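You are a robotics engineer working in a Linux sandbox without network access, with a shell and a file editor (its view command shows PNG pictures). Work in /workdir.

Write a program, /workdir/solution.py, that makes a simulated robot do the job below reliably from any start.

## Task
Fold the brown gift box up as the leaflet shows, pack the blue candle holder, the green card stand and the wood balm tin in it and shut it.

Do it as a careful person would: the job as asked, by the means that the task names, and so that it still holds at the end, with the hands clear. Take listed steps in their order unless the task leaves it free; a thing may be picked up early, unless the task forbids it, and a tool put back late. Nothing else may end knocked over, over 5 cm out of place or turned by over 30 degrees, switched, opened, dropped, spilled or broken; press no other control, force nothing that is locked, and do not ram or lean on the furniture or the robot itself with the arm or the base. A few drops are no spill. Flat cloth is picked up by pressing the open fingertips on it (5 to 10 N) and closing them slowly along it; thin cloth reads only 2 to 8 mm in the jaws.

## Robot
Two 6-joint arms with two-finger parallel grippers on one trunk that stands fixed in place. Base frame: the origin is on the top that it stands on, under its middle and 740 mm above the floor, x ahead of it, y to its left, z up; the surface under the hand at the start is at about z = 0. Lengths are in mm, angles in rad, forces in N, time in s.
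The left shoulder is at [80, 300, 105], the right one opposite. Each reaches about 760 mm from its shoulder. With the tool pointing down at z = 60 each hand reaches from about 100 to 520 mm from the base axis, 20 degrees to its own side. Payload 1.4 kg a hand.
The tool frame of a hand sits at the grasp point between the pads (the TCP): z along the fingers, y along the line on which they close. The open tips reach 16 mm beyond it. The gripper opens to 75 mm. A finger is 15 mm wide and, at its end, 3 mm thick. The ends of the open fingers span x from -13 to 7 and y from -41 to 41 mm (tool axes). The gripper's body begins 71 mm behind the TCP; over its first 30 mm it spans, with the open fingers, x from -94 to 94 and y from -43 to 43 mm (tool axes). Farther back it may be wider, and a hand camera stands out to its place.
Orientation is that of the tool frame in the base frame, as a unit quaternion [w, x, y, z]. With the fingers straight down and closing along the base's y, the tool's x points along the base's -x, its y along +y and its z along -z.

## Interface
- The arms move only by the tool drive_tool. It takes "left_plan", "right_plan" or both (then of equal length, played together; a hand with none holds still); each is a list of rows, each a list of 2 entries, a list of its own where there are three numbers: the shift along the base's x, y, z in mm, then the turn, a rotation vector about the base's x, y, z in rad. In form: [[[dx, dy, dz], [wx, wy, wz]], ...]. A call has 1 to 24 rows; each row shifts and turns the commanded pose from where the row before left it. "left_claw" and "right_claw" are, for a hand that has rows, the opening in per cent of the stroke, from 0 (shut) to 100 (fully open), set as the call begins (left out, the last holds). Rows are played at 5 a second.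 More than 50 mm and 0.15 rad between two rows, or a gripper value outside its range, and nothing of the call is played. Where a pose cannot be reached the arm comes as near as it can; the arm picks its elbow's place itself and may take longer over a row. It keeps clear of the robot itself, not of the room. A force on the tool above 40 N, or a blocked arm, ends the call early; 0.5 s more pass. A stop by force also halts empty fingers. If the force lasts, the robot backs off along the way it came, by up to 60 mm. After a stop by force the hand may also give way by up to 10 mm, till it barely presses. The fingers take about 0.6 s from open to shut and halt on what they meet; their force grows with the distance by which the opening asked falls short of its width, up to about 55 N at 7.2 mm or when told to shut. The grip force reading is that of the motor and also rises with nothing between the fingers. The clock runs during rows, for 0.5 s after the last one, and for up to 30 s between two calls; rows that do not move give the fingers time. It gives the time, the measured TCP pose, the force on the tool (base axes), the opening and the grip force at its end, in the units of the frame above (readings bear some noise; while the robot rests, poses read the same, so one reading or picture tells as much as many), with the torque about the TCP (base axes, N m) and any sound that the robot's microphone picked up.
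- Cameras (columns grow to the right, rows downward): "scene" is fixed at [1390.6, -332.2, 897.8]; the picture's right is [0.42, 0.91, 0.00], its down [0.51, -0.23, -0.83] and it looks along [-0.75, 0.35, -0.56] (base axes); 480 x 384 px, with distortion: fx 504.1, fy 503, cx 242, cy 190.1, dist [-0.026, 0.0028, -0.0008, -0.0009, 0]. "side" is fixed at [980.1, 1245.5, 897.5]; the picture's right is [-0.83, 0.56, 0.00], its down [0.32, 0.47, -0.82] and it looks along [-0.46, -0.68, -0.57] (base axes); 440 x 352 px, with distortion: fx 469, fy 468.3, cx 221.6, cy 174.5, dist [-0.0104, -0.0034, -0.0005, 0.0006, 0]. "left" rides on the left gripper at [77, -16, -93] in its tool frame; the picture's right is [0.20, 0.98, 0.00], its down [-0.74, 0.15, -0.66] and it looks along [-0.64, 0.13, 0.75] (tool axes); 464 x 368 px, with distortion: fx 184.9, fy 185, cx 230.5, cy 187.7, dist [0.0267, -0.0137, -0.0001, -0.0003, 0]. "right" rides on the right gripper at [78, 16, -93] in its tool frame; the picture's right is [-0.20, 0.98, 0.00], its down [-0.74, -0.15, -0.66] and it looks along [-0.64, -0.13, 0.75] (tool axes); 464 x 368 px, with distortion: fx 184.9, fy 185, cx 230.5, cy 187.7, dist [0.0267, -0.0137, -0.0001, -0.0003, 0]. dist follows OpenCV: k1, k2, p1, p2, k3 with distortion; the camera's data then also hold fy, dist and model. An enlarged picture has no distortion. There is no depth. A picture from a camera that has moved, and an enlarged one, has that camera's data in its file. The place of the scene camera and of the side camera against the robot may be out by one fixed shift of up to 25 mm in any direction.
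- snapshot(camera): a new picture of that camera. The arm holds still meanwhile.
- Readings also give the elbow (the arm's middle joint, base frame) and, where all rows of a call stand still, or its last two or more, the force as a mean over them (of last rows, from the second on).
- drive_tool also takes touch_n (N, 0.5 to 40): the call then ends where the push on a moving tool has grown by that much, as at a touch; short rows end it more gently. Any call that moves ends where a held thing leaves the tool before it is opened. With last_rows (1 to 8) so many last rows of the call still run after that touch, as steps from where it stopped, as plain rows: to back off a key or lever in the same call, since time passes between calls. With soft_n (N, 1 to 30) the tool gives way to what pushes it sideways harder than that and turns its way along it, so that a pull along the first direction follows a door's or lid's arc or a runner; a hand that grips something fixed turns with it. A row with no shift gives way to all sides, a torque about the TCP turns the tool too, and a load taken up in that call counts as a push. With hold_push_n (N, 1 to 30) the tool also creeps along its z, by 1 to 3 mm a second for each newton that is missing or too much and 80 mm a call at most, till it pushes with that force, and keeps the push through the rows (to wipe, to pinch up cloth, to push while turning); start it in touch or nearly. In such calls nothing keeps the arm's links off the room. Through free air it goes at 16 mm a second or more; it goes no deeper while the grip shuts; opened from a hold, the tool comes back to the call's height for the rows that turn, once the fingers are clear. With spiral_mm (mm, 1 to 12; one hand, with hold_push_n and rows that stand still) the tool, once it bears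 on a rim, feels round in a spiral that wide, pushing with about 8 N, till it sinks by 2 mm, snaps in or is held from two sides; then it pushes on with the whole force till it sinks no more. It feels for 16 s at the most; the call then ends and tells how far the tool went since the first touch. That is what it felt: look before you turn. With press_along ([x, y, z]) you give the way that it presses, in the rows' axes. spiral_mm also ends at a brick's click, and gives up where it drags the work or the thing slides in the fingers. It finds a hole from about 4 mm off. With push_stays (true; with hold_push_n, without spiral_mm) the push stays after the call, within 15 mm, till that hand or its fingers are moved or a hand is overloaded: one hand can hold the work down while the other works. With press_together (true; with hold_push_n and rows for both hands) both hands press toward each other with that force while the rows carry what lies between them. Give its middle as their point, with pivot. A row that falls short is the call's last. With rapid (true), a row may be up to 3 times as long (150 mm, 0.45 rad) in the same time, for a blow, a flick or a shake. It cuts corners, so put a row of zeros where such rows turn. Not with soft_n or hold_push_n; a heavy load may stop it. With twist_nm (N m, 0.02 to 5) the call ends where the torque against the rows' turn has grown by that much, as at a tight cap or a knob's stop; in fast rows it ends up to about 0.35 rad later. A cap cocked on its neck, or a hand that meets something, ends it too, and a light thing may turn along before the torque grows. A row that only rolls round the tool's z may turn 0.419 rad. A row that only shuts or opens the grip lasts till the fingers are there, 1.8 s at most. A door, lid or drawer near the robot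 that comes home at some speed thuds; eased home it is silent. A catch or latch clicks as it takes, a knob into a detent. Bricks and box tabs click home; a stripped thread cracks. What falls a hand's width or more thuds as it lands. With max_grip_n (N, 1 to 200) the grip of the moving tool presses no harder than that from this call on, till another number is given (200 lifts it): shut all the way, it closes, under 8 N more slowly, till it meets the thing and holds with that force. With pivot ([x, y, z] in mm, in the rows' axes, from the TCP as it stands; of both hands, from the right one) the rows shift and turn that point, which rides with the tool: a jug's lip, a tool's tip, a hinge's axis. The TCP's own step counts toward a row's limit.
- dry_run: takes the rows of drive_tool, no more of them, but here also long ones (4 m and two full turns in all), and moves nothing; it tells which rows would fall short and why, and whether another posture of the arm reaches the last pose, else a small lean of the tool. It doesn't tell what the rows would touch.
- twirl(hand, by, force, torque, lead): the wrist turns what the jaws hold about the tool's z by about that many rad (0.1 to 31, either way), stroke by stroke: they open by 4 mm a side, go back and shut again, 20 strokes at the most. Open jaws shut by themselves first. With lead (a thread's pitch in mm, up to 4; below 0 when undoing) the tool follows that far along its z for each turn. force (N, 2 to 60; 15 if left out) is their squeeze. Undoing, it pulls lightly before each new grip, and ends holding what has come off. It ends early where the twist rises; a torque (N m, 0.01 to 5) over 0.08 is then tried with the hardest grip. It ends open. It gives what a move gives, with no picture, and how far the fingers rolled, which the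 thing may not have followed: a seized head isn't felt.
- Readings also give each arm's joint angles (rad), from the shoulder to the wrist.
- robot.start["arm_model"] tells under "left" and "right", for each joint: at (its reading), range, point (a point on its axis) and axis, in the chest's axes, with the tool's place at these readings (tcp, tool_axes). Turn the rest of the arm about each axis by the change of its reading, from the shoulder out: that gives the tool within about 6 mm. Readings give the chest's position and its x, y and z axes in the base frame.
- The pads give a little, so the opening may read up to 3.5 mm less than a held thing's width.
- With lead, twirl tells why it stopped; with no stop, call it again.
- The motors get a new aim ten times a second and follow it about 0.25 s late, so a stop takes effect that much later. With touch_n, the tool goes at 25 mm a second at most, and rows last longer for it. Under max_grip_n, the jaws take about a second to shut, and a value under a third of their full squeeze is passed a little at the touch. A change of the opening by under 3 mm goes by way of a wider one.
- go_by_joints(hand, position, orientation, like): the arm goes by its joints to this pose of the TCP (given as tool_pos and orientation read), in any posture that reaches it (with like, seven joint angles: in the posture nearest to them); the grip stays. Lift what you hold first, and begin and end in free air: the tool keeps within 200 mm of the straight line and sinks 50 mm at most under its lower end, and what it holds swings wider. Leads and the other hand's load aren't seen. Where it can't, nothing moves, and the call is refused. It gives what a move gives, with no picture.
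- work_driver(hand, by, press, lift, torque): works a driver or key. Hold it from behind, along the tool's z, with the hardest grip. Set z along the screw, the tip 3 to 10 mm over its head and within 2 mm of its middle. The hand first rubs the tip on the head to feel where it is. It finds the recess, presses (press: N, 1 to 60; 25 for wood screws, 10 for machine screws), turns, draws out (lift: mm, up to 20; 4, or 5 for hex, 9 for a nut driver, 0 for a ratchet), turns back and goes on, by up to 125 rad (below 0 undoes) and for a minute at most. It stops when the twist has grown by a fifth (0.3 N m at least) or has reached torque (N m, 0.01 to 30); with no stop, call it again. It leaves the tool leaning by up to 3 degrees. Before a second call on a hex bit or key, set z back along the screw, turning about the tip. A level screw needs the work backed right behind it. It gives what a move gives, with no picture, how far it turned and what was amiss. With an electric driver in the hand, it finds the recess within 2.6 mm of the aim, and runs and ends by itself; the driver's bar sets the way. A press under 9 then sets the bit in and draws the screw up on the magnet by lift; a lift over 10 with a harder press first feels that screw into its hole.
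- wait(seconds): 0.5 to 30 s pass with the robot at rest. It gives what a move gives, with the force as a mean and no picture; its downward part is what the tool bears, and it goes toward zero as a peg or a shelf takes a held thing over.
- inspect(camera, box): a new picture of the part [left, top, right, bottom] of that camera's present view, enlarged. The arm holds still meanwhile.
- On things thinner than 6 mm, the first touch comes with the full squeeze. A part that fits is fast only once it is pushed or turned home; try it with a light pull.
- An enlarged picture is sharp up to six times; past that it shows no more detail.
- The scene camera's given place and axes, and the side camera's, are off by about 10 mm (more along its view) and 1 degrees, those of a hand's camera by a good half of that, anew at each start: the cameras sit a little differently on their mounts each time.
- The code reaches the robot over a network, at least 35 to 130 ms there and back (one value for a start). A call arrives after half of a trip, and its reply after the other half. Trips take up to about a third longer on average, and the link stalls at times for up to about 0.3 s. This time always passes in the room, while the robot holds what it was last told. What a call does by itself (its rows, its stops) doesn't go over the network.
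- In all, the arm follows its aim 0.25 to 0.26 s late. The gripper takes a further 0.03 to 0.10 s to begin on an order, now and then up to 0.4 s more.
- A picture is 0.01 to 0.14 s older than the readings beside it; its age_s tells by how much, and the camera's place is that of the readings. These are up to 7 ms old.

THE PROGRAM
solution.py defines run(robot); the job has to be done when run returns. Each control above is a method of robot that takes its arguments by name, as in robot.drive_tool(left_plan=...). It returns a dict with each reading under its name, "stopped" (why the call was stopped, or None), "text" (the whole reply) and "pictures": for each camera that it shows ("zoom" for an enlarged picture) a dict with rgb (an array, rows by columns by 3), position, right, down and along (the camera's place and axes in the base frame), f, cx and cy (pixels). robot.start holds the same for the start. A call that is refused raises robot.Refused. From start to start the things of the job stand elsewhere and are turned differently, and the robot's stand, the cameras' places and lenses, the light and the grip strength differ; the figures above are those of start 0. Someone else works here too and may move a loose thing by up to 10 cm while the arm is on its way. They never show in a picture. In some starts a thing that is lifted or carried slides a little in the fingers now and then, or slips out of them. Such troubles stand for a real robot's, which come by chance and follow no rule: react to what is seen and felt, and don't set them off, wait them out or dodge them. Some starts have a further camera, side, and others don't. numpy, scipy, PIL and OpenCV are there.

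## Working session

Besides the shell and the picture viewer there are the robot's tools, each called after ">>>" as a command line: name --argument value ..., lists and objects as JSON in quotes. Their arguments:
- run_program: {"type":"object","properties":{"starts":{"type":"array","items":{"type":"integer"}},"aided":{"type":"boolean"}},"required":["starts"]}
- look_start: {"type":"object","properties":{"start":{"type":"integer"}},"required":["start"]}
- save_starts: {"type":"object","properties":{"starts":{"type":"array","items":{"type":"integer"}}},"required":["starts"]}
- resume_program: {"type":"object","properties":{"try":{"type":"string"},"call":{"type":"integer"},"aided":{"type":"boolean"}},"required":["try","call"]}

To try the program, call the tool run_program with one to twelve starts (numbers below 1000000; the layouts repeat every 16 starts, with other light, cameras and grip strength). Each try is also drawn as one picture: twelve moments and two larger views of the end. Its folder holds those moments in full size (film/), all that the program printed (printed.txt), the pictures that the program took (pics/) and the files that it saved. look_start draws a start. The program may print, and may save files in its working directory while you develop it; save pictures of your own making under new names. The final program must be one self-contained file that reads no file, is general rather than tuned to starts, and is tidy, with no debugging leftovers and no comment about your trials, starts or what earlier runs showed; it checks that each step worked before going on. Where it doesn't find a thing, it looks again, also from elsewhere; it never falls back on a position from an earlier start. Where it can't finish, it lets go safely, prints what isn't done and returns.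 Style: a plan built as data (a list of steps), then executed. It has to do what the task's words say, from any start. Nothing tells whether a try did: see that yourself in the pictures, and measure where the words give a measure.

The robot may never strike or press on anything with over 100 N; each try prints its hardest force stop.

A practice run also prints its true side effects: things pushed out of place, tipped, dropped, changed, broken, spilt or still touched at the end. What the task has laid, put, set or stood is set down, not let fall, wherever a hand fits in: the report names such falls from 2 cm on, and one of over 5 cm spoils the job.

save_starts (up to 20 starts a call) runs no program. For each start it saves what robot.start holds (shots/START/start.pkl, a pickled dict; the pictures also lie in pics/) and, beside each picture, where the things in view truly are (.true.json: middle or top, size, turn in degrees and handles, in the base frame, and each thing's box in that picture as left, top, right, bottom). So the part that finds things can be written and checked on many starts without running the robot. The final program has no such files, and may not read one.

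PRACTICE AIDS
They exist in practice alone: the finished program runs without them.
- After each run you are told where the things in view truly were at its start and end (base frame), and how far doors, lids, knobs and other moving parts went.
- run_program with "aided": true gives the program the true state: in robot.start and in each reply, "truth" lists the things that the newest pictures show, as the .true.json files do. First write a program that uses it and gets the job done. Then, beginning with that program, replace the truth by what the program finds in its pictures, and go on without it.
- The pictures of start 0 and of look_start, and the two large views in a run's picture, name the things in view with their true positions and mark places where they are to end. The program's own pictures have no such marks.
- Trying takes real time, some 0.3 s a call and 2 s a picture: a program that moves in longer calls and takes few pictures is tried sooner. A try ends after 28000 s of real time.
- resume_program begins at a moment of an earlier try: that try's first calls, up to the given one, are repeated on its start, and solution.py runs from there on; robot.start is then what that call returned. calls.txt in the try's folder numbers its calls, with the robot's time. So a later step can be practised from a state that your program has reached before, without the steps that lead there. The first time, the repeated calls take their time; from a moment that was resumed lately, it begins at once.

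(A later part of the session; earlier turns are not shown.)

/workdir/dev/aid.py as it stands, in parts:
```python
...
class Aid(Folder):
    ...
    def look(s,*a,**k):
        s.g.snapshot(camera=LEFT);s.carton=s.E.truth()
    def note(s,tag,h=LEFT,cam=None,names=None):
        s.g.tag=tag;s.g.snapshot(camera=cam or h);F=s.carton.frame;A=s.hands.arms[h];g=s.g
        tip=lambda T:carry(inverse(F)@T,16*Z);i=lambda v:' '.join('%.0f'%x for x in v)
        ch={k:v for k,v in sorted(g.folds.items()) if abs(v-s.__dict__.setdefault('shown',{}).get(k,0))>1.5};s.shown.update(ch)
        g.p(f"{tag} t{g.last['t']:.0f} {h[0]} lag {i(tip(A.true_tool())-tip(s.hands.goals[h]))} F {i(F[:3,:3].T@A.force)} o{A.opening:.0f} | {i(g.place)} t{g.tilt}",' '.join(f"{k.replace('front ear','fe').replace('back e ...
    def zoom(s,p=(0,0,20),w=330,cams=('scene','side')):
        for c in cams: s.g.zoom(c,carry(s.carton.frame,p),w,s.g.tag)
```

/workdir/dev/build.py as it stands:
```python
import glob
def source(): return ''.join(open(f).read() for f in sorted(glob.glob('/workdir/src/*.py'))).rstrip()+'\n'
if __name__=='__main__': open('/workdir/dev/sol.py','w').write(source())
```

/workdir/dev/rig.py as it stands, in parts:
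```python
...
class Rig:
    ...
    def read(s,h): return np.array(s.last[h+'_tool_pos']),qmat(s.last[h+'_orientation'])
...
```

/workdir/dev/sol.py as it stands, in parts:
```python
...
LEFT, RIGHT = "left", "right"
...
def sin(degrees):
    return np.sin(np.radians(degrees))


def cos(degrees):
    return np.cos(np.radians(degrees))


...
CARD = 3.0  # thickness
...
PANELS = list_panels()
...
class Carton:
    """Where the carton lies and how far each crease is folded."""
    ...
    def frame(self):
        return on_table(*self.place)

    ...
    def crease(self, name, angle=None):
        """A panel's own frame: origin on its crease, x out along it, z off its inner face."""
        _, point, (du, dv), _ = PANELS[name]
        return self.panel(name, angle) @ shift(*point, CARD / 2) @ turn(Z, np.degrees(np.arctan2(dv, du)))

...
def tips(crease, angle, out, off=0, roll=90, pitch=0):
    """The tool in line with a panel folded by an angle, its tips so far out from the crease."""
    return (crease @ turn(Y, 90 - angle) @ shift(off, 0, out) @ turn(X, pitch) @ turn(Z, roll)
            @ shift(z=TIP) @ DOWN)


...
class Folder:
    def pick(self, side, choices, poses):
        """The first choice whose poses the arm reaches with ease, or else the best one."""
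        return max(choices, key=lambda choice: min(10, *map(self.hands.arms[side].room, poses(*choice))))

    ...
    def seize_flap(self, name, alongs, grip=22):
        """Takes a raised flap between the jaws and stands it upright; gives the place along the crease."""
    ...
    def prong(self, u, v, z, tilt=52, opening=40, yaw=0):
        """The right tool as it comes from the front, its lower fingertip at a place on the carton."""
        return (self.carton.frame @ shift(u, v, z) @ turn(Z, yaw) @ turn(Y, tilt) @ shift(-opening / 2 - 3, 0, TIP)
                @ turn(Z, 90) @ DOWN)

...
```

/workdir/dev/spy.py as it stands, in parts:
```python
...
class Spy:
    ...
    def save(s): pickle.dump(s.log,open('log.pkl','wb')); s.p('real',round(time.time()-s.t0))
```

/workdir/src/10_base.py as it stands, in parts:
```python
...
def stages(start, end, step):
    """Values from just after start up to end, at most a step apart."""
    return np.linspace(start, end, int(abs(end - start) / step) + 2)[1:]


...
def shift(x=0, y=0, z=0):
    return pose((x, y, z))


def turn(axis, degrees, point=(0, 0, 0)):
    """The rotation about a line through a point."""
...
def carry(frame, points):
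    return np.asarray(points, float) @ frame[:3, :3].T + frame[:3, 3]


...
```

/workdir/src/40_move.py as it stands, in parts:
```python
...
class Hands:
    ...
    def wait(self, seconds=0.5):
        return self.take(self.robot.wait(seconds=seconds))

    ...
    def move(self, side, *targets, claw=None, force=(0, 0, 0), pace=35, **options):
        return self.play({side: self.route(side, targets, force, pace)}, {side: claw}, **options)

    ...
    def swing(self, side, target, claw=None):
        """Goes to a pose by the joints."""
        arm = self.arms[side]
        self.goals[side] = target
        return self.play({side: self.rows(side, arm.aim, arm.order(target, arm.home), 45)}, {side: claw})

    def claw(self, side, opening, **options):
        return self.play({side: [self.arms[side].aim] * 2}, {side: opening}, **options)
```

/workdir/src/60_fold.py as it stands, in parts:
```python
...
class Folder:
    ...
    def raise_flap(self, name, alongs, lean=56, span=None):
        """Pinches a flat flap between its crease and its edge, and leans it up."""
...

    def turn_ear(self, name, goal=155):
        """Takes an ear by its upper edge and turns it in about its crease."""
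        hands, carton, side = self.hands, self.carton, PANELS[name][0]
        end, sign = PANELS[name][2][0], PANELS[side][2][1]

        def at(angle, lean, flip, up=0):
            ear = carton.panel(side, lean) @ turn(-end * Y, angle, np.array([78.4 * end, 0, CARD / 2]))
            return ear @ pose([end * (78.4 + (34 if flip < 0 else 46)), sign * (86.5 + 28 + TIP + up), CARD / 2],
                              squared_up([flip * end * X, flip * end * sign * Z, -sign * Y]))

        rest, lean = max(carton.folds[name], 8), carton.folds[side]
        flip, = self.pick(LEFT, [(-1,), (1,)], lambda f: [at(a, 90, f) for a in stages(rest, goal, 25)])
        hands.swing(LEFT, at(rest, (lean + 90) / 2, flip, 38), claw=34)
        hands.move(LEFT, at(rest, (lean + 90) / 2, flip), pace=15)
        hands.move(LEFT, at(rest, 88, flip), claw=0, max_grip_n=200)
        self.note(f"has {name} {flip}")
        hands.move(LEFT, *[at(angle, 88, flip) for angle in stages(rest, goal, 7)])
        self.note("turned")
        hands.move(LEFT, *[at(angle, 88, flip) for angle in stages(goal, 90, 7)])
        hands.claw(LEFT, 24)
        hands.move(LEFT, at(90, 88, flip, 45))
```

```bash
cd /workdir; cat runs/021_start5/out.txt | cut -c1-150; cat runs/023_start5/out.txt | grep -E "over|end|grip"; cat runs/016_start9/out.txt | cut -c1-170 | tail -14
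```

```text
grip lag[-0.  2. -5.] t=6.7 L F 4 -3 27 o53.8 | [339. 245.  23.] 0 
a20 m48 lag[-0. -0. -5.] t=8.8 L F 1 -1 26 o49.2 | [339. 245.  23.] 0 side-=25
a40 m50 lag[ 1. -0. -4.] t=10.2 L F 0 -0 22 o45.8 | [339. 245.  23.] 0 side-=44
a56 m37 lag[ 1.  2. -3.] t=11.9 L F 2 -3 18 o44.5 | [339. 245.  23.] 0 side-=60
off lag[-1. -1.  0.] t=15.2 L F -4 2 0 o74.6 | [333. 251.  23.] 0 side-=27
pitch -30 [0, 54, 6]
  !! 17.0 ['left hand out of reach, approached as far as the arm can: row 5 (row 5: joint 4 at its end (1 is at the shoulder); short by 3.0 mm and 0.0
  !! 18.0 ['left hand out of reach, approached as far as the arm can: row 2 (row 2: joint 4 at its end (1 is at the shoulder); short by 2.0 mm and 0.0
in lag[0. 0. 0.] t=18.0 L F -1 2 0 o39.7 | [333. 251.  23.] 0 side-=27
grasp lag[-7. -1.  4.] t=21.0 L F 1 -1 2 o2.2 | [329. 266.  22.] 0 side-=42
t90 lag[-12.  -2.   3.] t=23.3 L F -4 -1 25 o2.3 | [330. 268.  21.] 0 side-=86
t130 lag[-1.  6.  4.] t=25.2 L F 2 0 8 o2.3 | [344. 252.  22.] 0 side-=130
t153 lag[0. 7. 6.] t=26.7 L F 1 1 12 o5.0 | [345. 252.  22.] 0 be-=-10 fe-=-10 side-=144
t95 lag[7. 7. 5.] t=29.1 L F -2 1 12 o2.2 | [349. 250.  21.] 0 be-=-3 fe-=-3 side-=96
off lag[-1. -2. -1.] t=31.4 L F 1 1 -2 o30.2 | [341. 259.  22.] 0 be-=-3 fe-=-3 side-=75
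grip lag[ 1. -2. -3.] t=37.2 L F -1 3 21 o47.6 | [341. 260.  22.] 0 be-=-3? fe-=-3 side-=75
a20 m28 lag[-0. -3. -4.] t=38.6 L F 1 2 24 o46.4 | [341. 260.  22.] 0 be-=-3? fe-=-3 side+=23 side-=75
a40 m16 lag[ 1. -3. -4.] t=39.8 L F 3 -1 26 o45.9 | [341. 260.  22.] 0 be-=-3? fe-=-3 side+=43 side-=75
a56 m1 lag[ 0. -2. -4.] t=41.6 L F 4 -2 24 o45.4 | [341. 260.  22.] 0 be-=-3? fe-=-3 side+=60 side-=75
  !! 42.7 ['left hand out of reach, approached as far as the arm can: row 2 (row 2: joint 4 at its end (1 is at the shoulder); short by 7.0 mm and 0.0
off lag[-3.  1. -3.] t=44.9 L F 2 2 -0 o74.9 | [341. 255.  21.] 0 be-=-3? fe-=-3? side+=27 side-=74
pitch -20 [40, 50, 12]
in lag[-2.  0. -0.] t=48.6 L F -8 11 16 o39.8 | [341. 255.  21.] 0 be-=-3? fe-=-3? side+=27 side-=74
grasp lag[-9.  0.  0.] t=51.5 L F -1 1 3 o2.3 | [343. 241.  19.] 0 be-=-3? fe-=-3? side+=40 side-=74
t90 lag[-15.  -1.   0.] t=53.7 L F -6 -2 20 o2.3 | [347. 237.  19.] 0 be-=-3? fe-=-3 side+=83 side-=74
t130 lag[-2. -6.  1.] t=55.7 L F -1 -4 15 o2.0 | [346. 259.  20.] 0 be-=-3? fe-=-3 side+=130 side-=74
t153 lag[-2. -4.  4.] t=57.1 L F 1 4 14 o4.6 | [346. 259.  21.] 0 be+=-11 be-=-3? fe+=-11 fe-=-3 side+=144 side-=74
t95 lag[ 3. -4.  1.] t=59.6 L F -4 -2 22 o2.2 | [345. 261.  22.] 0 be+=-3 be-=-3? fe+=-3 fe-=-3 side+=96 side-=74
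off lag[-2. -1. -6.] t=61.9 L F -0 1 -3 o30.0 | [347. 254.  20.] 0 be+=-3 be-=-3? fe+=-3 fe-=-3 side+=75 side-=74
real 73
grip lag[ 0.  0. -5.] t=7.1 L F 1 -1 25 o53.2 | [339. 245.  23.] 0 
over lag[ 1. -3.  7.] t=28.5 L F -2 -1 11 o2.8 | [435. 250.   0.] 0 be-=-7 fe-=-7 side-=141
grip lag[-0.  1. -4.] t=40.6 L F 1 2 23 o48.0 | [436. 251.   0.] 0 side-=73
over lag[ 2. -1.  2.] t=61.6 L F -2 1 11 o4.1 | [434. 254.  -1.] 0 be+=-7 fe+=-7 side+=142 side-=73
end lag[ 1. -1. -4.] t=66.8 L F -1 -0 -1 o25.9 | [432. 257.   0.] 0 side+=74 side-=73
90 [ 2. -1. 38.] [-3. -3.  0.] 96.5 (array([350., 286.,   2.]), 9.0, 0)
110 [ 2. 11. 35.] [-3. -4.  1.] 114.7 (array([350., 286.,   2.]), 9.0, 0)
130 [ 2. 22. 29.] [-3. -5.  1.] 134.5 (array([350., 286.,   2.]), 9.0, 0)
150 [ 1. 28. 21.] [-2. -8.  3.] 150.4 (array([350., 286.,   2.]), 9.0, 0)
170 [ 1. 32. 15.] [  1. -10.   9.] 159.2 (array([350., 286.,   2.]), 9.0, 0)
190 [ 0. 32. 12.] [  2. -15.  15.] 160.7 (array([350., 286.,   1.]), 9.0, 0)
190 [-3. 30. -2.] [  2. -19.  31.] 161.8 (array([350., 286.,   1.]), 9.0, 0)
170 [ 2. 33. 15.] [ -0. -10.   7.] 159.2 (array([350., 288.,   2.]), 8.0, 0)
150 [ 2. 31. 20.] [4. 1. 3.] 154.3 (array([350., 288.,   2.]), 8.0, 0)
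130 [ 2. 25. 28.] [3. 3. 1.] 138.3 (array([350., 288.,   2.]), 8.0, 0)
110 [ 2. 13. 32.] [3. 3. 1.] 120.7 (array([350., 288.,   2.]), 8.0, 0)
90 [ 2.  0. 32.] [ 3.  3. -0.] 100.1 (array([350., 288.,   2.]), 8.0, 0)
70 [  2. -12.  29.] [ 3.  3. -0.] 96.8 (array([350., 288.,   2.]), 8.0, 0)
50 [  1. -24.  24.] [ 3.  2. -1.] 96.8 (array([350., 288.,   2.]), 8.0, 0)
```

```bash
cd /workdir; cat > solution.py <<'E'
import sys; sys.path.insert(0,'/workdir/dev')
from aid import *
def run(robot):
    J=Aid(robot);H=J.hands;down=(0,0,-18);d=56;lam=45
    for name,modes in(('side-',(0,0,'press')),('side+',(30,30,'press'))):
      for mode in modes:
        J.look();crease=J.carton.crease(name,0)
        def at(angle,opening,out=0,a=None,r=None,d=d): return tips(crease@shift(-d,along if a is None else a,CARD/2),90+angle,out,opening/2,r or roll)
        along,roll=J.pick(LEFT,[(a,r) for a in(0,-25,25,-50,50) for r in(90,-90)],lambda a,r:[at(0,75,0,a,r),at(lam,10,0,a,r)])
        H.swing(LEFT,at(0,75,62,d=52),claw=75);H.move(LEFT,at(0,75,35,d=52),at(0,75,4),pace=20);H.move(LEFT,at(0,75),force=down,pace=4)
        H.move(LEFT,*[at(a,75) for a in stages(0,25,7)],force=down);H.claw(LEFT,58);H.move(LEFT,at(35,58),force=down);H.claw(LEFT,46);H.move(LEFT,at(lam,46),force=down)
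        H.claw(LEFT,35);H.move(LEFT,at(lam,35),force=down);J.note(f'{name} {mode}')
        if mode=='press':
            def on(a,l): return tips(crease@turn(Y,-a)@shift(40,along,-CARD/2)@turn(Y,a),90+l,0,-35/2-1,roll)
            def push(a,F): return crease[:3,:3]@[-F*sin(a)*.6,0,F*cos(a)]
            H.move(LEFT,(on(140,35),push(140,12)),(on(143,20),push(143,15)),(on(146,10),push(146,20)),pace=8);J.note('turned')
            for a,F in((153,25),(160,30),(163,30)): H.move(LEFT,(on(a,10),push(a,F)),pace=4);J.note(str(a))
            H.move(LEFT,on(140,10),on(120,10),on(100,5),on(85,0));H.move(LEFT,shift(z=25)@on(85,0))
        else:
            if mode: H.wait(mode)
            H.move(LEFT,at(25,70),force=down,claw=75);H.move(LEFT,at(0,75),force=down);H.move(LEFT,at(0,75,3),at(0,75,10,d=45),at(0,75,62,d=45))
        J.note('off')
    J.g.save()
E
```

```text
(no output)
```

>>> resume_program --try "023_start5" --call 56 --aided true

```text
start 5: the program ran to its end; ended at 235 s after 115 calls; force stops 2, the hardest at 40 N; side effects: none; picture: runs/035_start5/film.png
truly, at the start (base frame, mm): brown gift box middle [338.0, 247.0, 2.0], turned 113.0 degrees; blue candle holder middle [324.0, -17.0, 14.0], turned 84.0 degrees; brown gift box inside top [336.0, 246.0, 3.0], turned 113.0 degrees; green card stand middle [409.0, -26.0, 14.0], turned 84.0 degrees; wood balm tin middle [494.0, -34.0, 14.0], turned 84.0 degrees; folded green t-shirt middle [455.0, -245.0, 31.0], turned 91.0 degrees; brown gift box front wall middle [436.0, 288.0, 2.0], turned to -0.0 degrees (shut 90.0, open 0.0); folded green t-shirt middle [445.0, -249.0, 10.0], turned 89.0 degrees; brown gift box wall top middle [462.0, 299.0, 2.0], turned to -0.0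 degrees (shut 90.0, open 0.0); brown gift box inner wall middle [487.0, 309.0, 2.0], turned to 0.0 degrees (shut 90.0, open 0.0); brown gift box right front ear middle [394.0, 391.0, 2.0], turned to -0.0 degrees (shut 90.0, open 0.0); brown gift box right side middle [295.0, 349.0, 2.0], turned to 0.0 degrees (shut 90.0, open 0.0); brown gift box left front ear middle [480.0, 186.0, 2.0], turned to -0.0 degrees (shut 90.0, open 0.0); brown gift box left side middle [381.0, 144.0, 2.0], turned to 0.0 degrees (shut 90.0, open 0.0); blue t-shirt middle [208.0, -283.0, 31.0], its own corners (two of the hem, then the upper outer ends) [[285.0, -276.0, 1.0], [213.0, -286.0, 1.0], [157.0, -182.0, 1.0], [262.0, -358.0, 1.0]], the middle of its top edge [123.0, -259.0, 5.0], 20% lying open; brown gift box back wall middle [240.0, 205.0, 2.0], turned to -0.0 degrees (shut 90.0, open 0.0)
truly, at the end (base frame, mm): brown gift box middle [423.0, 247.0, 2.0], turned 88.0 degrees; blue candle holder middle [324.0, -17.0, 14.0], turned 84.0 degrees; brown gift box inside top [421.0, 247.0, 3.0], turned 88.0 degrees; green card stand middle [409.0, -26.0, 14.0], turned 84.0 degrees; wood balm tin middle [494.0, -34.0, 14.0], turned 84.0 degrees; brown gift box right side middle [427.0, 356.0, 11.0], turned to 22.7 degrees (shut 90.0, open 0.0); brown gift box right front ear middle [534.0, 352.0, 11.0], turned to 0.0 degrees (shut 90.0, open 0.0); brown gift box right back ear middle [321.0, 360.0, 11.0], turned to 0.1 degrees (shut 90.0, open 0.0); folded green t-shirt middle [455.0, -245.0, 31.0], turned 91.0 degrees; folded green t-shirt middle [445.0, -249.0, 10.0], turned 89.0 degrees; brown gift box front wall middle [529.0, 243.0, 2.0], turned to 0.1 degrees (shut 90.0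, open 0.0); brown gift box back wall middle [317.0, 251.0, 2.0], turned to 0.1 degrees (shut 90.0, open 0.0); brown gift box wall top middle [557.0, 242.0, 2.0], turned to -0.1 degrees (shut 90.0, open 0.0); brown gift box inner wall middle [584.0, 241.0, 2.0], turned to -0.0 degrees (shut 90.0, open 0.0); brown gift box left side middle [419.0, 138.0, 11.0], turned to 23.4 degrees (shut 90.0, open 0.0); blue t-shirt middle [208.0, -283.0, 31.0], its own corners (two of the hem, then the upper outer ends) [[285.0, -276.0, 1.0], [213.0, -286.0, 1.0], [157.0, -182.0, 1.0], [262.0, -358.0, 1.0]], the middle of its top edge [123.0, -259.0, 5.0], 20% lying open
truly, parts that move: brown gift box front wall turns from 90 (shut) to 0 (open) degrees: -0 at the start, -0 to 0.4 on the way, 0.1 at the end; brown gift box wall top turns from 90 (shut) to 0 (open) degrees: -0 at the start, -0.1 to -0 on the way, -0.1 at the end; brown gift box inner wall turns from 90 (shut) to 0 (open) degrees: 0 at the start, 0 to 0 on the way, -0 at the end; brown gift box right front ear turns from 90 (shut) to 0 (open) degrees: -0 at the start, -2.4 to 0.1 on the way, 0 at the end; brown gift box right side turns from 90 (shut) to 0 (open) degrees: 0 at the start, 0 to 135.6 on the way, 22.7 at the end; brown gift box left front ear turns from 90 (shut) to 0 (open) degrees: -0 at the start, -8.3 to -0 on the way, 0 at the end; brown gift box left side turns from 90 (shut) to 0 (open) degrees: 0 at the start, 0 to 138.6 on the way, 23.4 at the end; brown gift box back wall turns from 90 (shut) to 0 (open) degrees: -0 at the start, -0 to 1 on the way, 0.1 at the end
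```

```bash
cd /workdir; ./o
```

```text
== runs/035_start5
  !! 75.2 ['stopped in row 1 (left hand): the force on the tool passed its limit at 40 N  mea']
side- 0 t80 l lag 1 -1 -3 F 1 -0 24 o34 | 432 256 0 t0 be-=-8 fe-=-8 side+=73 side-=139
off t84 l lag -3 3 -7 F -1 -0 -2 o75 | 432 256 0 t0 be-=0 fe-=0 side-=28
side- 0 t96 l lag -1 0 -4 F 2 3 25 o34 | 432 255 0 t0 side-=24
off t100 l lag 1 2 -5 F -1 -0 -1 o75 | 432 254 -1 t0 
side- press t112 l lag -0 -1 -5 F 1 3 25 o33 | 432 254 -1 t0 side-=22
turned t115 l lag 0 22 -19 F -3 -1 5 o34 | 431 282 1 t0 
153 t116 l lag -0 22 -16 F 3 -5 21 o34 | 431 283 1 t0 
160 t118 l lag -3 20 -17 F 3 -4 31 o34 | 431 283 1 t0 
163 t118 l lag -3 19 -16 F 0 -5 32 o34 | 431 283 1 t0 
off t121 l lag 0 0 -4 F -0 -1 -1 o35 | 431 282 1 t0 
  !! 127.8 ['stopped in row 1 (left hand): the force on the tool passed its limit at 40 N  mea']
side+ 30 t133 l lag -2 3 -4 F 0 1 22 o34 | 430 283 1 t0 be+=-2 fe+=-2 side+=136
off t168 l lag -1 -2 -7 F 0 -0 -1 o75 | 427 270 0 t0 be+=-1 fe+=-1 side+=39
side+ 30 t180 l lag -2 -0 -5 F 1 -2 25 o33 | 426 268 -1 t0 side+=25
off t214 l lag -1 -3 -7 F -1 -1 -2 o74 | 426 270 -1 t0 
side+ press t226 l lag -1 -1 -5 F 3 -1 24 o34 | 426 270 -1 t0 side+=22
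turned t229 l lag -3 -16 -18 F 0 5 9 o35 | 423 248 -2 t0 
153 t230 l lag -3 -16 -16 F 1 5 21 o34 | 423 247 -2 t0 
160 t231 l lag -6 -14 -16 F 0 8 29 o34 | 423 247 -2 t0 
163 t232 l lag -6 -13 -15 F 2 6 32 o34 | 423 247 -2 t0 
off t235 l lag -1 -2 -8 F -1 -1 -2 o35 | 423 247 -2 t0 
real 196
```

```bash
cd /workdir
cat > solution.py <<'E'
import sys; sys.path.insert(0,'/workdir/dev')
from aid import *
def run(robot):
    J=Aid(robot);H=J.hands
    for name,last in(('side-',165),('side+',153)):
        J.look();along,out,roll,pitch=J.seize_flap(name,(0,-25,25));crease=J.carton.crease(name,0)@shift(y=along)
        H.move(LEFT,*[tips(crease,t,out,0,roll,pitch) for t in stages(90,140,7)],force=(0,0,-5))
        def on(a,l,s=36,w=13): return tips(crease@turn(Y,-a)@shift(s,0,-CARD/2)@turn(Y,a),l,0,-w/2,roll,pitch)
        def push(F): return crease[:3,:3]@[-F*.15,0,-F]
        H.move(LEFT,(on(138,130,31),push(5)),(on(138,120,34),push(6)),(on(140,110),push(8)),(on(142,104),push(12)),claw=13,pace=8);J.note('turned')
        for a,F in((147,20),(153,24),(159,26),(165,26)):
            if a<=last: H.move(LEFT,(on(a,104),push(F)),pace=4);J.note(str(a))
        H.move(LEFT,(on(140,110),push(5)),on(120,105),on(100,95),on(90,90));H.move(LEFT,tips(crease,90,62,0,roll,pitch),claw=26)
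        J.note('off')
    H.wait(20);J.note('later');J.zoom(cams=('scene',))
    J.g.save()
E
```

```text
(no output)
```

>>> resume_program --try "023_start5" --call 56 --aided true

```text
start 5: the program ran to its end; ended at 128 s after 49 calls; force stops 0; side effects: none; picture: runs/036_start5/film.png
truly, at the start (base frame, mm): brown gift box middle [338.0, 247.0, 2.0], turned 113.0 degrees; blue candle holder middle [324.0, -17.0, 14.0], turned 84.0 degrees; brown gift box inside top [336.0, 246.0, 3.0], turned 113.0 degrees; green card stand middle [409.0, -26.0, 14.0], turned 84.0 degrees; wood balm tin middle [494.0, -34.0, 14.0], turned 84.0 degrees; folded green t-shirt middle [455.0, -245.0, 31.0], turned 91.0 degrees; brown gift box front wall middle [436.0, 288.0, 2.0], turned to -0.0 degrees (shut 90.0, open 0.0); folded green t-shirt middle [445.0, -249.0, 10.0], turned 89.0 degrees; brown gift box wall top middle [462.0, 299.0, 2.0], turned to -0.0 degrees (shut 90.0, open 0.0); brown gift box inner wall middle [487.0, 309.0, 2.0], turned to 0.0 degrees (shut 90.0, open 0.0); brown gift box right front ear middle [394.0, 391.0, 2.0], turned to -0.0 degrees (shut 90.0, open 0.0); brown gift box right side middle [295.0, 349.0, 2.0], turned to 0.0 degrees (shut 90.0, open 0.0); brown gift box left front ear middle [480.0, 186.0, 2.0], turned to -0.0 degrees (shut 90.0, open 0.0); brown gift box left side middle [381.0, 144.0, 2.0], turned to 0.0 degrees (shut 90.0, open 0.0); blue t-shirt middle [208.0, -283.0, 31.0], its own corners (two of the hem, then the upper outer ends) [[285.0, -276.0, 1.0], [213.0, -286.0, 1.0], [157.0, -182.0, 1.0], [262.0, -358.0, 1.0]], the middle of its top edge [123.0, -259.0, 5.0], 20% lying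 open; brown gift box back wall middle [240.0, 205.0, 2.0], turned to -0.0 degrees (shut 90.0, open 0.0)
truly, at the end (base frame, mm): brown gift box middle [430.0, 260.0, 2.0], turned 91.0 degrees; blue candle holder middle [324.0, -17.0, 14.0], turned 84.0 degrees; brown gift box inside top [428.0, 260.0, 3.0], turned 91.0 degrees; green card stand middle [409.0, -26.0, 14.0], turned 84.0 degrees; wood balm tin middle [494.0, -34.0, 14.0], turned 84.0 degrees; brown gift box right side middle [428.0, 355.0, 25.0], turned to 71.0 degrees (shut 90.0, open 0.0); brown gift box right back ear middle [323.0, 353.0, 25.0], turned to -0.9 degrees (shut 90.0, open 0.0); folded green t-shirt middle [455.0, -245.0, 31.0], turned 91.0 degrees; folded green t-shirt middle [445.0, -249.0, 10.0], turned 89.0 degrees; brown gift box right front ear middle [536.0, 357.0, 25.0], turned to -0.9 degrees (shut 90.0, open 0.0); brown gift box back wall middle [324.0, 258.0, 2.0], turned to -0.0 degrees (shut 90.0, open 0.0); brown gift box front wall middle [536.0, 262.0, 2.0], turned to -0.0 degrees (shut 90.0, open 0.0); brown gift box right lid wing middle [218.0, 357.0, 2.0], turned to 0.3 degrees (shut 90.0, open 0.0); brown gift box wall top middle [564.0, 263.0, 2.0], turned to 0.0 degrees (shut 90.0, open 0.0); brown gift box left side middle [432.0, 166.0, 25.0], turned to 71.0 degrees (shut 90.0, open 0.0); blue t-shirt middle [208.0, -283.0, 31.0], its own corners (two of the hem, then the upper outer ends) [[285.0, -276.0, 1.0], [213.0, -286.0, 1.0], [157.0, -182.0, 1.0], [262.0, -358.0, 1.0]], the middle of its top edge [123.0, -259.0, 5.0], 20% lying open
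truly, parts that move: brown gift box front wall turns from 90 (shut) to 0 (open) degrees: -0 at the start, -0 to 0.2 on the way, -0 at the end; brown gift box wall top turns from 90 (shut) to 0 (open) degrees: -0 at the start, -0 to -0 on the way, 0 at the end; brown gift box inner wall turns from 90 (shut) to 0 (open) degrees: 0 at the start, 0 to 0 on the way, -0 at the end; brown gift box right front ear turns from 90 (shut) to 0 (open) degrees: -0 at the start, -3 to -0 on the way, -0.9 at the end; brown gift box right side turns from 90 (shut) to 0 (open) degrees: 0 at the start, 0 to 138.5 on the way, 71 at the end; brown gift box left front ear turns from 90 (shut) to 0 (open) degrees: -0 at the start, -2.9 to -0 on the way, -0.9 at the end; brown gift box left side turns from 90 (shut) to 0 (open) degrees: 0 at the start, 0 to 138.4 on the way, 71 at the end; brown gift box back wall turns from 90 (shut) to 0 (open) degrees: -0 at the start, -0.4 to 0.2 on the way, -0 at the end
```

```bash
cd /workdir; ./o
```

```text
== runs/036_start5
in t72 l lag -1 -1 2 F 3 -2 -1 o24 | 432 257 0 t0 side+=74 side-=73
seized 72.8 p10 a0 r90 moved -1 out 31 t74 l lag -0 0 3 F -2 -0 0 o2 | 434 259 -1 t0 
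turned t80 l lag -7 12 -10 F 2 -0 -0 o13 | 422 306 4 t0 side-=91
147 t82 l lag -11 18 -17 F 1 -2 5 o13 | 419 314 6 t0 side-=89
153 t83 l lag -12 17 -15 F 0 -1 14 o13 | 419 314 6 t0 
159 t84 l lag -13 16 -13 F 1 -2 24 o13 | 419 314 6 t0 
165 t86 l lag -14 15 -11 F 1 -1 27 o13 | 419 314 6 t0 side-=90
off t89 l lag -0 -0 2 F -3 1 -1 o26 | 432 283 2 t0 side-=71
in t93 l lag -2 3 1 F 2 1 1 o24 | 432 283 2 t0 
seized 72.7 p0 a25 r-90 moved 0 out 30 t95 l lag -2 1 2 F 0 -0 0 o2 | 431 283 1 t0 
turned t101 l lag 2 -10 -10 F 2 -1 1 o13 | 432 239 0 t0 side+=89
147 t103 l lag 3 -16 -17 F -1 0 2 o13 | 433 228 -1 t0 side+=85
153 t104 l lag 3 -16 -15 F 4 3 14 o13 | 433 228 -1 t0 
off t107 l lag -1 -1 1 F 0 0 -1 o26 | 430 260 1 t0 side+=71
later t128 l lag -1 -1 2 F 0 1 0 o26 | 430 260 1 t0 
real 91
```

```bash
cd /workdir; cat runs/022_start5/solution.py | tail -22; cat runs/022_start5/out.txt | cut -c1-130
```

```text
import sys; sys.path.insert(0,'/workdir/dev')
from fold import *
def run(robot):
    E=Exp(robot);g,H=E.g,E.H;g.snapshot(camera=LEFT)
    for name,sg,tests in (('side+',1,((135,25,1),(153,0,1),(153,25,1))),('side-',-1,((135,0,3),(153,0,3),(158,3,1)))):
      for goal,hold,n in tests:
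        P,C,b=regrasp(E,name,-sg*30,-90*sg,36)
        for t in [goal,80]*n:
            H.move(LEFT,*[P(e) for e in np.linspace(b,t,int(abs(t-b)/7)+2)[1:]],force=(0,0,-5));b=t
            if t==goal:
                if hold: H.wait(hold)
                E.st(f'{goal} {hold}',LEFT,C,True,[name,'front ear'+name[-1]]);g.p(g.last['left_wrist_torque'],g.last['left_gripper_force'])
        H.claw(LEFT,30);H.move(LEFT,P(80,80));E.st('off',LEFT,C,True,[name,'front ear'+name[-1]])
    g.save()
135 25 lag[-2.  2.  1.] t=95.1 L F -0 -2 7 o2.0 | [345. 253.  19.] 0 fe+=-3 side+=134
[0.01, -0.1, 0.01] 50.8
off lag[-2.  1. -1.] t=100.0 L F -1 -1 -1 o30.3 | [346. 253.  20.] 0 fe+=-3 side+=75
  !! 106.9 ['left hand out of reach, approached as far as the arm can: row 12 (row 12: joint 4 at its end (1 is at the shoulder); 
153 0 lag[0. 0. 0.] t=106.9 L F -7 9 9 o2.5 | [350. 252.  19.] 1 fe+=-11 side+=143
[-0.66, -0.3, 0.33] 50.9
off lag[ -5.   0. -16.] t=112.0 L F 1 -1 -2 o30.0 | [340. 261.  20.] 0 fe+=-4 side+=79
  !! 118.9 ['stopped in row 11 (left hand): the arm was blocked; the commanded pose is now the measured one']
153 25 lag[-0.  0. -0.] t=144.5 L F 0 1 2 o2.2 | [349. 258.  15.] 4 fe+=-20 side+=143
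[-0.33, -0.3, 0.0] 50.9
off lag[-3.  2. -6.] t=149.5 L F 1 -0 -1 o30.0 | [341. 263.  20.] 0 fe+=-8 side+=78
  !! 150.8 ['left hand out of reach, approached as far as the arm can: row 3 (row 3: joint 4 at its end (1 is at the shoulder); sh
  !! 152.8 ['left hand out of reach, approached as far as the arm can: row 7 (row 7: joint 4 at its end (1 is at the shoulder); sh
135 0 lag[ -7.  -1. -11.] t=157.2 L F 2 0 0 o0.0 | [341. 261.  19.] 0 fe-=-3 side-=58
[0.01, 0.02, 0.03] 38.2
135 0 lag[ -7.  -1. -11.] t=161.6 L F -1 -1 1 o0.0 | [341. 260.  19.] 0 fe-=-3 side-=58
[0.05, 0.05, 0.06] 37.9
135 0 lag[ -7.  -0. -11.] t=166.1 L F 2 1 1 o0.0 | [341. 260.  19.] 0 fe-=-3 side-=58
[0.04, 0.06, 0.01] 38.3
off lag[-2. -2. -5.] t=170.6 L F 0 0 -2 o30.0 | [346. 253.  17.] 0 fe-=-3 side-=58
  !! 171.9 ['left hand out of reach, approached as far as the arm can: row 1 (row 1: joint 4 at its end (1 is at the shoulder); sh
  !! 172.8 ['left hand out of reach, approached as far as the arm can: row 1 (row 1: joint 4 at its end (1 is at the shoulder); sh
153 0 lag[-3.  2. -6.] t=177.5 L F -0 1 4 o0.0 | [346. 252.  17.] 0 fe-=-3 side-=58
[0.01, 0.05, 0.0] 39.4
153 0 lag[-4.  1. -6.] t=183.2 L F 0 1 3 o0.0 | [346. 252.  17.] 0 fe-=-3 side-=58
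[0.02, 0.08, 0.01] 39.6
153 0 lag[-3.  2. -6.] t=188.9 L F -0 -1 3 o0.0 | [346. 252.  17.] 0 fe-=-3 side-=58
[-0.01, 0.05, 0.01] 38.9
off lag[-2.  2. -2.] t=194.0 L F -1 0 -1 o29.9 | [352. 242.  15.] 0 fe-=-3 side-=58
  !! 195.3 ['left hand out of reach, approached as far as the arm can: row 1 (row 1: joint 4 at its end (1 is at the shoulder); sh
  !! 196.1 ['left hand out of reach, approached as far as the arm can: row 1 (row 1: joint 4 at its end (1 is at the shoulder); sh
158 3 lag[-1. -2. -2.] t=204.7 L F 0 1 11 o0.0 | [352. 241.  14.] 0 fe-=-3 side-=58
[0.8, 0.15, -0.06] 39.4
off lag[-2. -2. -1.] t=210.4 L F -2 2 -1 o30.0 | [360. 228.  11.] 0 fe-=-3 side-=58
real 127
```

```bash
cd /workdir
grep pin runs/025_start5/out.txt; awk '$2>108 && $2<122' runs/025_start5/calls.txt | tr '\n' ';'
cat > solution.py <<'E'
import sys; sys.path.insert(0,'/workdir/dev')
from aid import *
def run(robot):
    J=Aid(robot);H=J.hands
    H.swing(RIGHT,J.prong(220,0,80),claw=40);H.move(RIGHT,J.prong(150,0,8));H.move(RIGHT,J.prong(150,0,3),force=(0,0,-18),pace=4);J.note('pin',RIGHT)
    for name,last in(('side-',165),('side+',153)):
        J.look();crease=J.carton.crease(name,0);crease=crease@shift(y=25*np.sign(crease[:3,1]@J.carton.frame[:3,0]))
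        def on(a,l=90,s=41,r=None): return tips(crease@turn(Y,-a)@shift(s,0,-CARD/2)@turn(Y,a),l,0,3,r or roll)
        roll,=J.pick(LEFT,[(90,),(-90,)],lambda r:[on(a,r=r) for a in(60,160)])
        def push(h,F): return crease[:3,:3]@[-h,0,-F]
        H.swing(LEFT,shift(z=40)@on(45),claw=0);H.move(LEFT,on(45))
        H.move(LEFT,*[(on(a),push(3*min(1,(a-60)/50),max(0,a-90)/10)) for a in stages(60,130,8)],pace=8);J.note('130')
        for a,F in((140,10),(147,15),(153,18),(159,20),(165,22)):
            if a<=last: H.move(LEFT,(on(a),push(3,F)),pace=4);J.note(str(a))
        H.move(LEFT,*[(on(a),push(2*(a-90)/60,0)) for a in stages(150,80,10)],pace=10);H.move(LEFT,shift(z=30)@on(70));J.note('off')
    J.zoom(cams=('scene',))
    J.g.save()
E
```

```text
pin lag[ -4.  -6. -10.] t=98.6 R F -1 -8 23 o39.0 | [ 374.  325. -104.] 0 side+=73 side-=73
pin lag[-3. -5. -9.] t=153.5 R F -2 -10 23 o39.1 | [ 373.  329. -103.] 0 be+=78 be-=80 fe+=80 side+=73 side-=73
94 110.6 s drive_tool;95 110.7 s snapshot;96 113.3 s drive_tool;97 114.5 s drive_tool;98 115.5 s drive_tool;99 115.6 s snapshot;100 115.6 s snapshot;101 118.3 s drive_tool;102 119.5 s drive_tool;103 120.7 s drive_tool;104 120.8 s snapshot;
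```

```bash
cd /workdir; awk '$2>90 && $2<99' runs/025_start5/calls.txt | tr '\n' ';'
```

```text
83 90.1 s drive_tool;84 90.2 s snapshot;85 93.0 s drive_tool;86 94.2 s drive_tool;87 98.6 s drive_tool;88 98.6 s snapshot;89 98.7 s snapshot;
```

>>> resume_program --try "025_start5" --call 84 --aided true

```text
start 5: the program ran to its end; ended at 132 s after 41 calls; force stops 0; side effects: carton inner is still touched; picture: runs/037_start5/film.png
truly, at the start (base frame, mm): brown gift box middle [338.0, 247.0, 2.0], turned 113.0 degrees; blue candle holder middle [324.0, -17.0, 14.0], turned 84.0 degrees; brown gift box inside top [336.0, 246.0, 3.0], turned 113.0 degrees; green card stand middle [409.0, -26.0, 14.0], turned 84.0 degrees; wood balm tin middle [494.0, -34.0, 14.0], turned 84.0 degrees; folded green t-shirt middle [455.0, -245.0, 31.0], turned 91.0 degrees; brown gift box front wall middle [436.0, 288.0, 2.0], turned to -0.0 degrees (shut 90.0, open 0.0); folded green t-shirt middle [445.0, -249.0, 10.0], turned 89.0 degrees; brown gift box wall top middle [462.0, 299.0, 2.0], turned to -0.0 degrees (shut 90.0, open 0.0); brown gift box inner wall middle [487.0, 309.0, 2.0], turned to 0.0 degrees (shut 90.0, open 0.0); brown gift box right front ear middle [394.0, 391.0, 2.0], turned to -0.0 degrees (shut 90.0, open 0.0); brown gift box right side middle [295.0, 349.0, 2.0], turned to 0.0 degrees (shut 90.0, open 0.0); brown gift box left front ear middle [480.0, 186.0, 2.0], turned to -0.0 degrees (shut 90.0, open 0.0); brown gift box left side middle [381.0, 144.0, 2.0], turned to 0.0 degrees (shut 90.0, open 0.0); blue t-shirt middle [208.0, -283.0, 31.0], its own corners (two of the hem, then the upper outer ends)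 [[285.0, -276.0, 1.0], [213.0, -286.0, 1.0], [157.0, -182.0, 1.0], [262.0, -358.0, 1.0]], the middle of its top edge [123.0, -259.0, 5.0], 20% lying open; brown gift box back wall middle [240.0, 205.0, 2.0], turned to -0.0 degrees (shut 90.0, open 0.0)
truly, at the end (base frame, mm): brown gift box middle [374.0, 325.0, 2.0], turned -14.0 degrees; blue candle holder middle [324.0, -17.0, 14.0], turned 84.0 degrees; brown gift box inside top [374.0, 327.0, 3.0], turned -14.0 degrees; green card stand middle [409.0, -26.0, 14.0], turned 84.0 degrees; wood balm tin middle [494.0, -34.0, 14.0], turned 84.0 degrees; brown gift box inner wall middle [336.0, 168.0, 1.0], turned to 0.6 degrees (shut 90.0, open 0.0); brown gift box wall top middle [342.0, 195.0, 1.0], turned to -0.5 degrees (shut 90.0, open 0.0); brown gift box front wall middle [349.0, 222.0, 2.0], turned to -0.0 degrees (shut 90.0, open 0.0); brown gift box right side middle [461.0, 304.0, 26.0], turned to 82.9 degrees (shut 90.0, open 0.0); brown gift box right front ear middle [439.0, 199.0, 25.0], turned to -7.8 degrees (shut 90.0, open 0.0); brown gift box left front ear middle [254.0, 245.0, 26.0], turned to -18.2 degrees (shut 90.0, open 0.0); brown gift box right back ear middle [489.0, 406.0, 25.0], turned to -7.9 degrees (shut 90.0, open 0.0); brown gift box left side middle [288.0, 346.0, 26.0], turned to 87.0 degrees (shut 90.0, open 0.0); brown gift box back wall middle [399.0, 428.0, 2.0], turned to 0.0 degrees (shut 90.0, open 0.0); grey order tray middle [409.0, -26.0, 6.0], turned 84.0 degrees; brown gift box left back ear middle [304.0, 449.0, 26.0], turned to -18.5 degrees (shut 90.0, open 0.0)
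truly, parts that move: brown gift box front wall turns from 90 (shut) to 0 (open) degrees: -0 at the start, -0.1 to 0.2 on the way, -0 at the end; brown gift box wall top turns from 90 (shut) to 0 (open) degrees: -0 at the start, -0.5 to -0 on the way, -0.5 at the end; brown gift box inner wall turns from 90 (shut) to 0 (open) degrees: 0 at the start, 0 to 0.6 on the way, 0.6 at the end; brown gift box right front ear turns from 90 (shut) to 0 (open) degrees: -0 at the start, -21.1 to -0 on the way, -7.8 at the end; brown gift box right side turns from 90 (shut) to 0 (open) degrees: 0 at the start, 0 to 146.8 on the way, 82.9 at the end; brown gift box left front ear turns from 90 (shut) to 0 (open) degrees: -0 at the start, -36.7 to -0 on the way, -18.2 at the end; brown gift box left side turns from 90 (shut) to 0 (open) degrees: 0 at the start, 0 to 152.2 on the way, 87 at the end; brown gift box back wall turns from 90 (shut) to 0 (open) degrees: -0 at the start, -0.3 to 0.3 on the way, 0 at the end
```

```bash
cd /workdir; ./o
```

```text
== runs/037_start5
pin t101 r lag 9 -4 -17 F 9 0 26 o39 | 373 325 -104 t0 side+=73 side-=73
130 t106 l lag 2 4 1 F -1 -4 1 o0 | 374 325 -104 t0 side-=131
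140 t107 l lag 3 1 -1 F 1 -4 8 o0 | 374 325 -104 t0 be-=-4 fe-=-4 side-=139
147 t108 l lag 3 -0 -0 F 2 -4 18 o0 | 374 325 -104 t0 be-=-12 fe-=-11 side-=143
153 t110 l lag 4 -1 -0 F 2 -3 22 o0 | 374 325 -104 t0 be-=-21 fe-=-20 side-=147
159 t111 l lag 4 -3 -0 F 2 -4 27 o0 | 374 325 -104 t0 be-=-28 fe-=-28 side-=150
165 t112 l lag 4 -5 1 F 2 -5 35 o0 | 374 325 -104 t0 be-=-37 fe-=-37 side-=152
off t115 l lag 2 1 -2 F 0 0 -2 o0 | 374 325 -104 t0 be-=-18 fe-=-18 side-=87
130 t124 l lag 1 -3 -4 F -1 5 2 o0 | 374 325 -104 t0 side+=133
140 t126 l lag 1 -2 -3 F -1 4 12 o0 | 374 325 -104 t0 be+=-5 fe+=-5 side+=139
147 t127 l lag 1 -1 -3 F -1 3 19 o0 | 374 325 -104 t0 be+=-13 fe+=-12 side+=143
153 t128 l lag 2 -2 -3 F -2 3 24 o0 | 374 325 -104 t0 be+=-21 fe+=-21 side+=147
off t132 l lag 2 2 2 F 1 -4 -1 o0 | 374 325 -104 t0 be+=-8 fe+=-8 side+=83
real 50
```

```bash
cd /workdir
python3 - <<'E'
p='/workdir/src/60_fold.py';s=open(p).read()
s=s.replace('''    def turn_ear(self''','''    def press_side(self, name):
        """Presses a side far over with the fingertips, so that it springs back to upright."""
        hands, crease = self.hands, self.carton.crease(name, 0) @ shift(y=-25 * PANELS[name][2][1])

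        def on(angle, roll):
            return tips(crease @ turn(Y, -angle) @ shift(43, 0, -CARD / 2) @ turn(Y, angle), 90, 0, 3, roll)

        def push(angle):
            return crease[:3, :3] @ [-np.interp(angle, (60, 110, 160), (0, 3, 5)), 0,
                                     -np.interp(angle, (90, 130, 140, 160), (0, 4, 10, 22))]

        roll, = self.pick(LEFT, [(90,), (-90,)], lambda r: [on(60, r), on(160, r)])
        hands.swing(LEFT, shift(z=40) @ on(45, roll), claw=0)
        hands.move(LEFT, on(45, roll))
        hands.move(LEFT, *[(on(angle, roll), push(angle)) for angle in [*stages(60, 130, 8), *stages(130, 160, 4)]])
        self.note("pressed")
        hands.move(LEFT, *[(on(angle, roll), push(angle) / 2) for angle in stages(160, 75, 8)])
        hands.move(LEFT, shift(z=30) @ on(70, roll))

    def turn_ear(self''')
s=s.replace("rest, lean = max(carton.folds[name], 8), carton.folds[side]","rest, lean = max(carton.folds[name], -5), carton.folds[side]").replace(", 88, flip",", 91, flip")
open(p,'w').write(s)
E
python3 dev/build.py
cat > solution.py <<'E'
import sys; sys.path.insert(0,'/workdir/dev')
from aid import *
def run(robot):
    J=Aid(robot,'037_start5');H=J.hands;P=J.prong
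    J.press_side('side+');J.note('off')
    for n,v in(('back ear-',-40),('back ear+',None),('front ear+',None),('front ear-',50)):
        if v is not None:
            H.move(RIGHT,shift(z=20)@H.goals[RIGHT],P(165,v,25))
            H.move(RIGHT,P(165,v,8));H.move(RIGHT,P(165,v,3),force=(0,0,-13),pace=4)
        J.look();J.turn_ear(n);J.note('off')
    def N(t,h=RIGHT): J.note(t,h,RIGHT)
    def L(u,z,l=20,v=30): return tips(J.carton.frame@shift(u,v,z),90+l,0)
    def hem(f,t,i):
        k=Carton((0,0,0));k.folds.update(front=f,top=t,inner=i);return k.crease('inner')
    def U(f,t,i,w=0,tilt=35,s=30):
        u,_,z=carry(hem(f,t,i),(s,0,-1.5));return P(u+(w+4)*cos(tilt),-20,z-(w+4)*sin(tilt),tilt,w)
    H.move(RIGHT,shift(z=30)@H.goals[RIGHT],P(290,-15,70,45,0),claw=0)
    J.look();J.raise_flap('top',(-20,),52,53.3);J.note('off');J.look()
    H.swing(LEFT,L(0,70),claw=0);H.move(LEFT,L(0,9));H.move(LEFT,L(0,4),force=(0,0,-18),pace=4)
    H.move(RIGHT,P(198,-20,7,45,0));H.move(RIGHT,P(172,-20,7,45,0),pace=10);N('under')
    for f,t,w,tilt in((10,42,0,45),(25,48,0,42),(40,56,20,38),(55,66,40,35),(68,78,44,35),(78,88,42,35)):
        H.move(RIGHT,U(f,t,8,w,tilt,35),claw=w,force=J.carton.frame[:3,:3]@[-3*cos(f),0,-3*sin(f)+1],pace=10);N(f'{f} {t}')
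    J.g.save()
E
tail -2 runs/037_start5/calls.txt
```

```text
124 132.0 s snapshot
125 132.1 s inspect
```

>>> resume_program --try "037_start5" --call 125 --aided true

```text
start 5: the program ran to its end; ended at 249 s after 92 calls; force stops 0; side effects: carton is still touched; picture: runs/038_start5/film.png
truly, at the start (base frame, mm): brown gift box middle [338.0, 247.0, 2.0], turned 113.0 degrees; blue candle holder middle [324.0, -17.0, 14.0], turned 84.0 degrees; brown gift box inside top [336.0, 246.0, 3.0], turned 113.0 degrees; green card stand middle [409.0, -26.0, 14.0], turned 84.0 degrees; wood balm tin middle [494.0, -34.0, 14.0], turned 84.0 degrees; folded green t-shirt middle [455.0, -245.0, 31.0], turned 91.0 degrees; brown gift box front wall middle [436.0, 288.0, 2.0], turned to -0.0 degrees (shut 90.0, open 0.0); folded green t-shirt middle [445.0, -249.0, 10.0], turned 89.0 degrees; brown gift box wall top middle [462.0, 299.0, 2.0], turned to -0.0 degrees (shut 90.0, open 0.0); brown gift box inner wall middle [487.0, 309.0, 2.0], turned to 0.0 degrees (shut 90.0, open 0.0); brown gift box right front ear middle [394.0, 391.0, 2.0], turned to -0.0 degrees (shut 90.0, open 0.0); brown gift box right side middle [295.0, 349.0, 2.0], turned to 0.0 degrees (shut 90.0, open 0.0); brown gift box left front ear middle [480.0, 186.0, 2.0], turned to -0.0 degrees (shut 90.0, open 0.0); brown gift box left side middle [381.0, 144.0, 2.0], turned to 0.0 degrees (shut 90.0, open 0.0); blue t-shirt middle [208.0, -283.0, 31.0], its own corners (two of the hem, then the upper outer ends) [[285.0, -276.0, 1.0], [213.0, -286.0, 1.0], [157.0, -182.0, 1.0], [262.0, -358.0, 1.0]], the middle of its top edge [123.0, -259.0, 5.0], 20%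 lying open; brown gift box back wall middle [240.0, 205.0, 2.0], turned to -0.0 degrees (shut 90.0, open 0.0)
truly, at the end (base frame, mm): brown gift box middle [382.0, 335.0, 2.0], turned -16.0 degrees; blue candle holder middle [324.0, -17.0, 14.0], turned 84.0 degrees; brown gift box inside top [383.0, 337.0, 3.0], turned -16.0 degrees; green card stand middle [409.0, -26.0, 14.0], turned 84.0 degrees; wood balm tin middle [494.0, -34.0, 14.0], turned 84.0 degrees; brown gift box left front ear middle [303.0, 270.0, 27.0], turned to 78.7 degrees (shut 90.0, open 0.0); brown gift box right side middle [470.0, 311.0, 26.0], turned to 78.6 degrees (shut 90.0, open 0.0); brown gift box front wall middle [354.0, 233.0, 2.0], turned to 0.0 degrees (shut 90.0, open 0.0); brown gift box wall top middle [346.0, 206.0, 2.0], turned to 1.0 degrees (shut 90.0, open 0.0); brown gift box right front ear middle [421.0, 238.0, 31.0], turned to 78.7 degrees (shut 90.0, open 0.0); brown gift box inner wall middle [339.0, 180.0, 2.0], turned to -0.3 degrees (shut 90.0, open 0.0); brown gift box back wall middle [411.0, 438.0, 2.0], turned to 0.1 degrees (shut 90.0, open 0.0); brown gift box left side middle [298.0, 359.0, 26.0], turned to 87.6 degrees (shut 90.0, open 0.0); brown gift box right back ear middle [503.0, 411.0, 25.0], turned to -9.7 degrees (shut 90.0, open 0.0); brown gift box left back ear middle [346.0, 432.0, 27.0], turned to 79.1 degrees (shut 90.0, open 0.0); brown gift box lid middle [438.0, 535.0, 2.0], turned to -0.1 degrees (shut 90.0, open 0.0)
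truly, parts that move: brown gift box front wall turns from 90 (shut) to 0 (open) degrees: -0 at the start, -3.3 to 0.5 on the way, 0 at the end; brown gift box wall top turns from 90 (shut) to 0 (open) degrees: -0 at the start, -0.5 to 1.1 on the way, 1 at the end; brown gift box inner wall turns from 90 (shut) to 0 (open) degrees: 0 at the start, -0.3 to 1.6 on the way, -0.3 at the end; brown gift box right front ear turns from 90 (shut) to 0 (open) degrees: -0 at the start, -24.4 to 155.6 on the way, 78.7 at the end; brown gift box right side turns from 90 (shut) to 0 (open) degrees: 0 at the start, 0 to 148.6 on the way, 78.6 at the end; brown gift box left front ear turns from 90 (shut) to 0 (open) degrees: -0 at the start, -36.7 to 154.1 on the way, 78.7 at the end; brown gift box left side turns from 90 (shut) to 0 (open) degrees: 0 at the start, 0 to 152.2 on the way, 87.6 at the end; brown gift box back wall turns from 90 (shut) to 0 (open) degrees: -0 at the start, -0.7 to 0.8 on the way, 0.1 at the end
```

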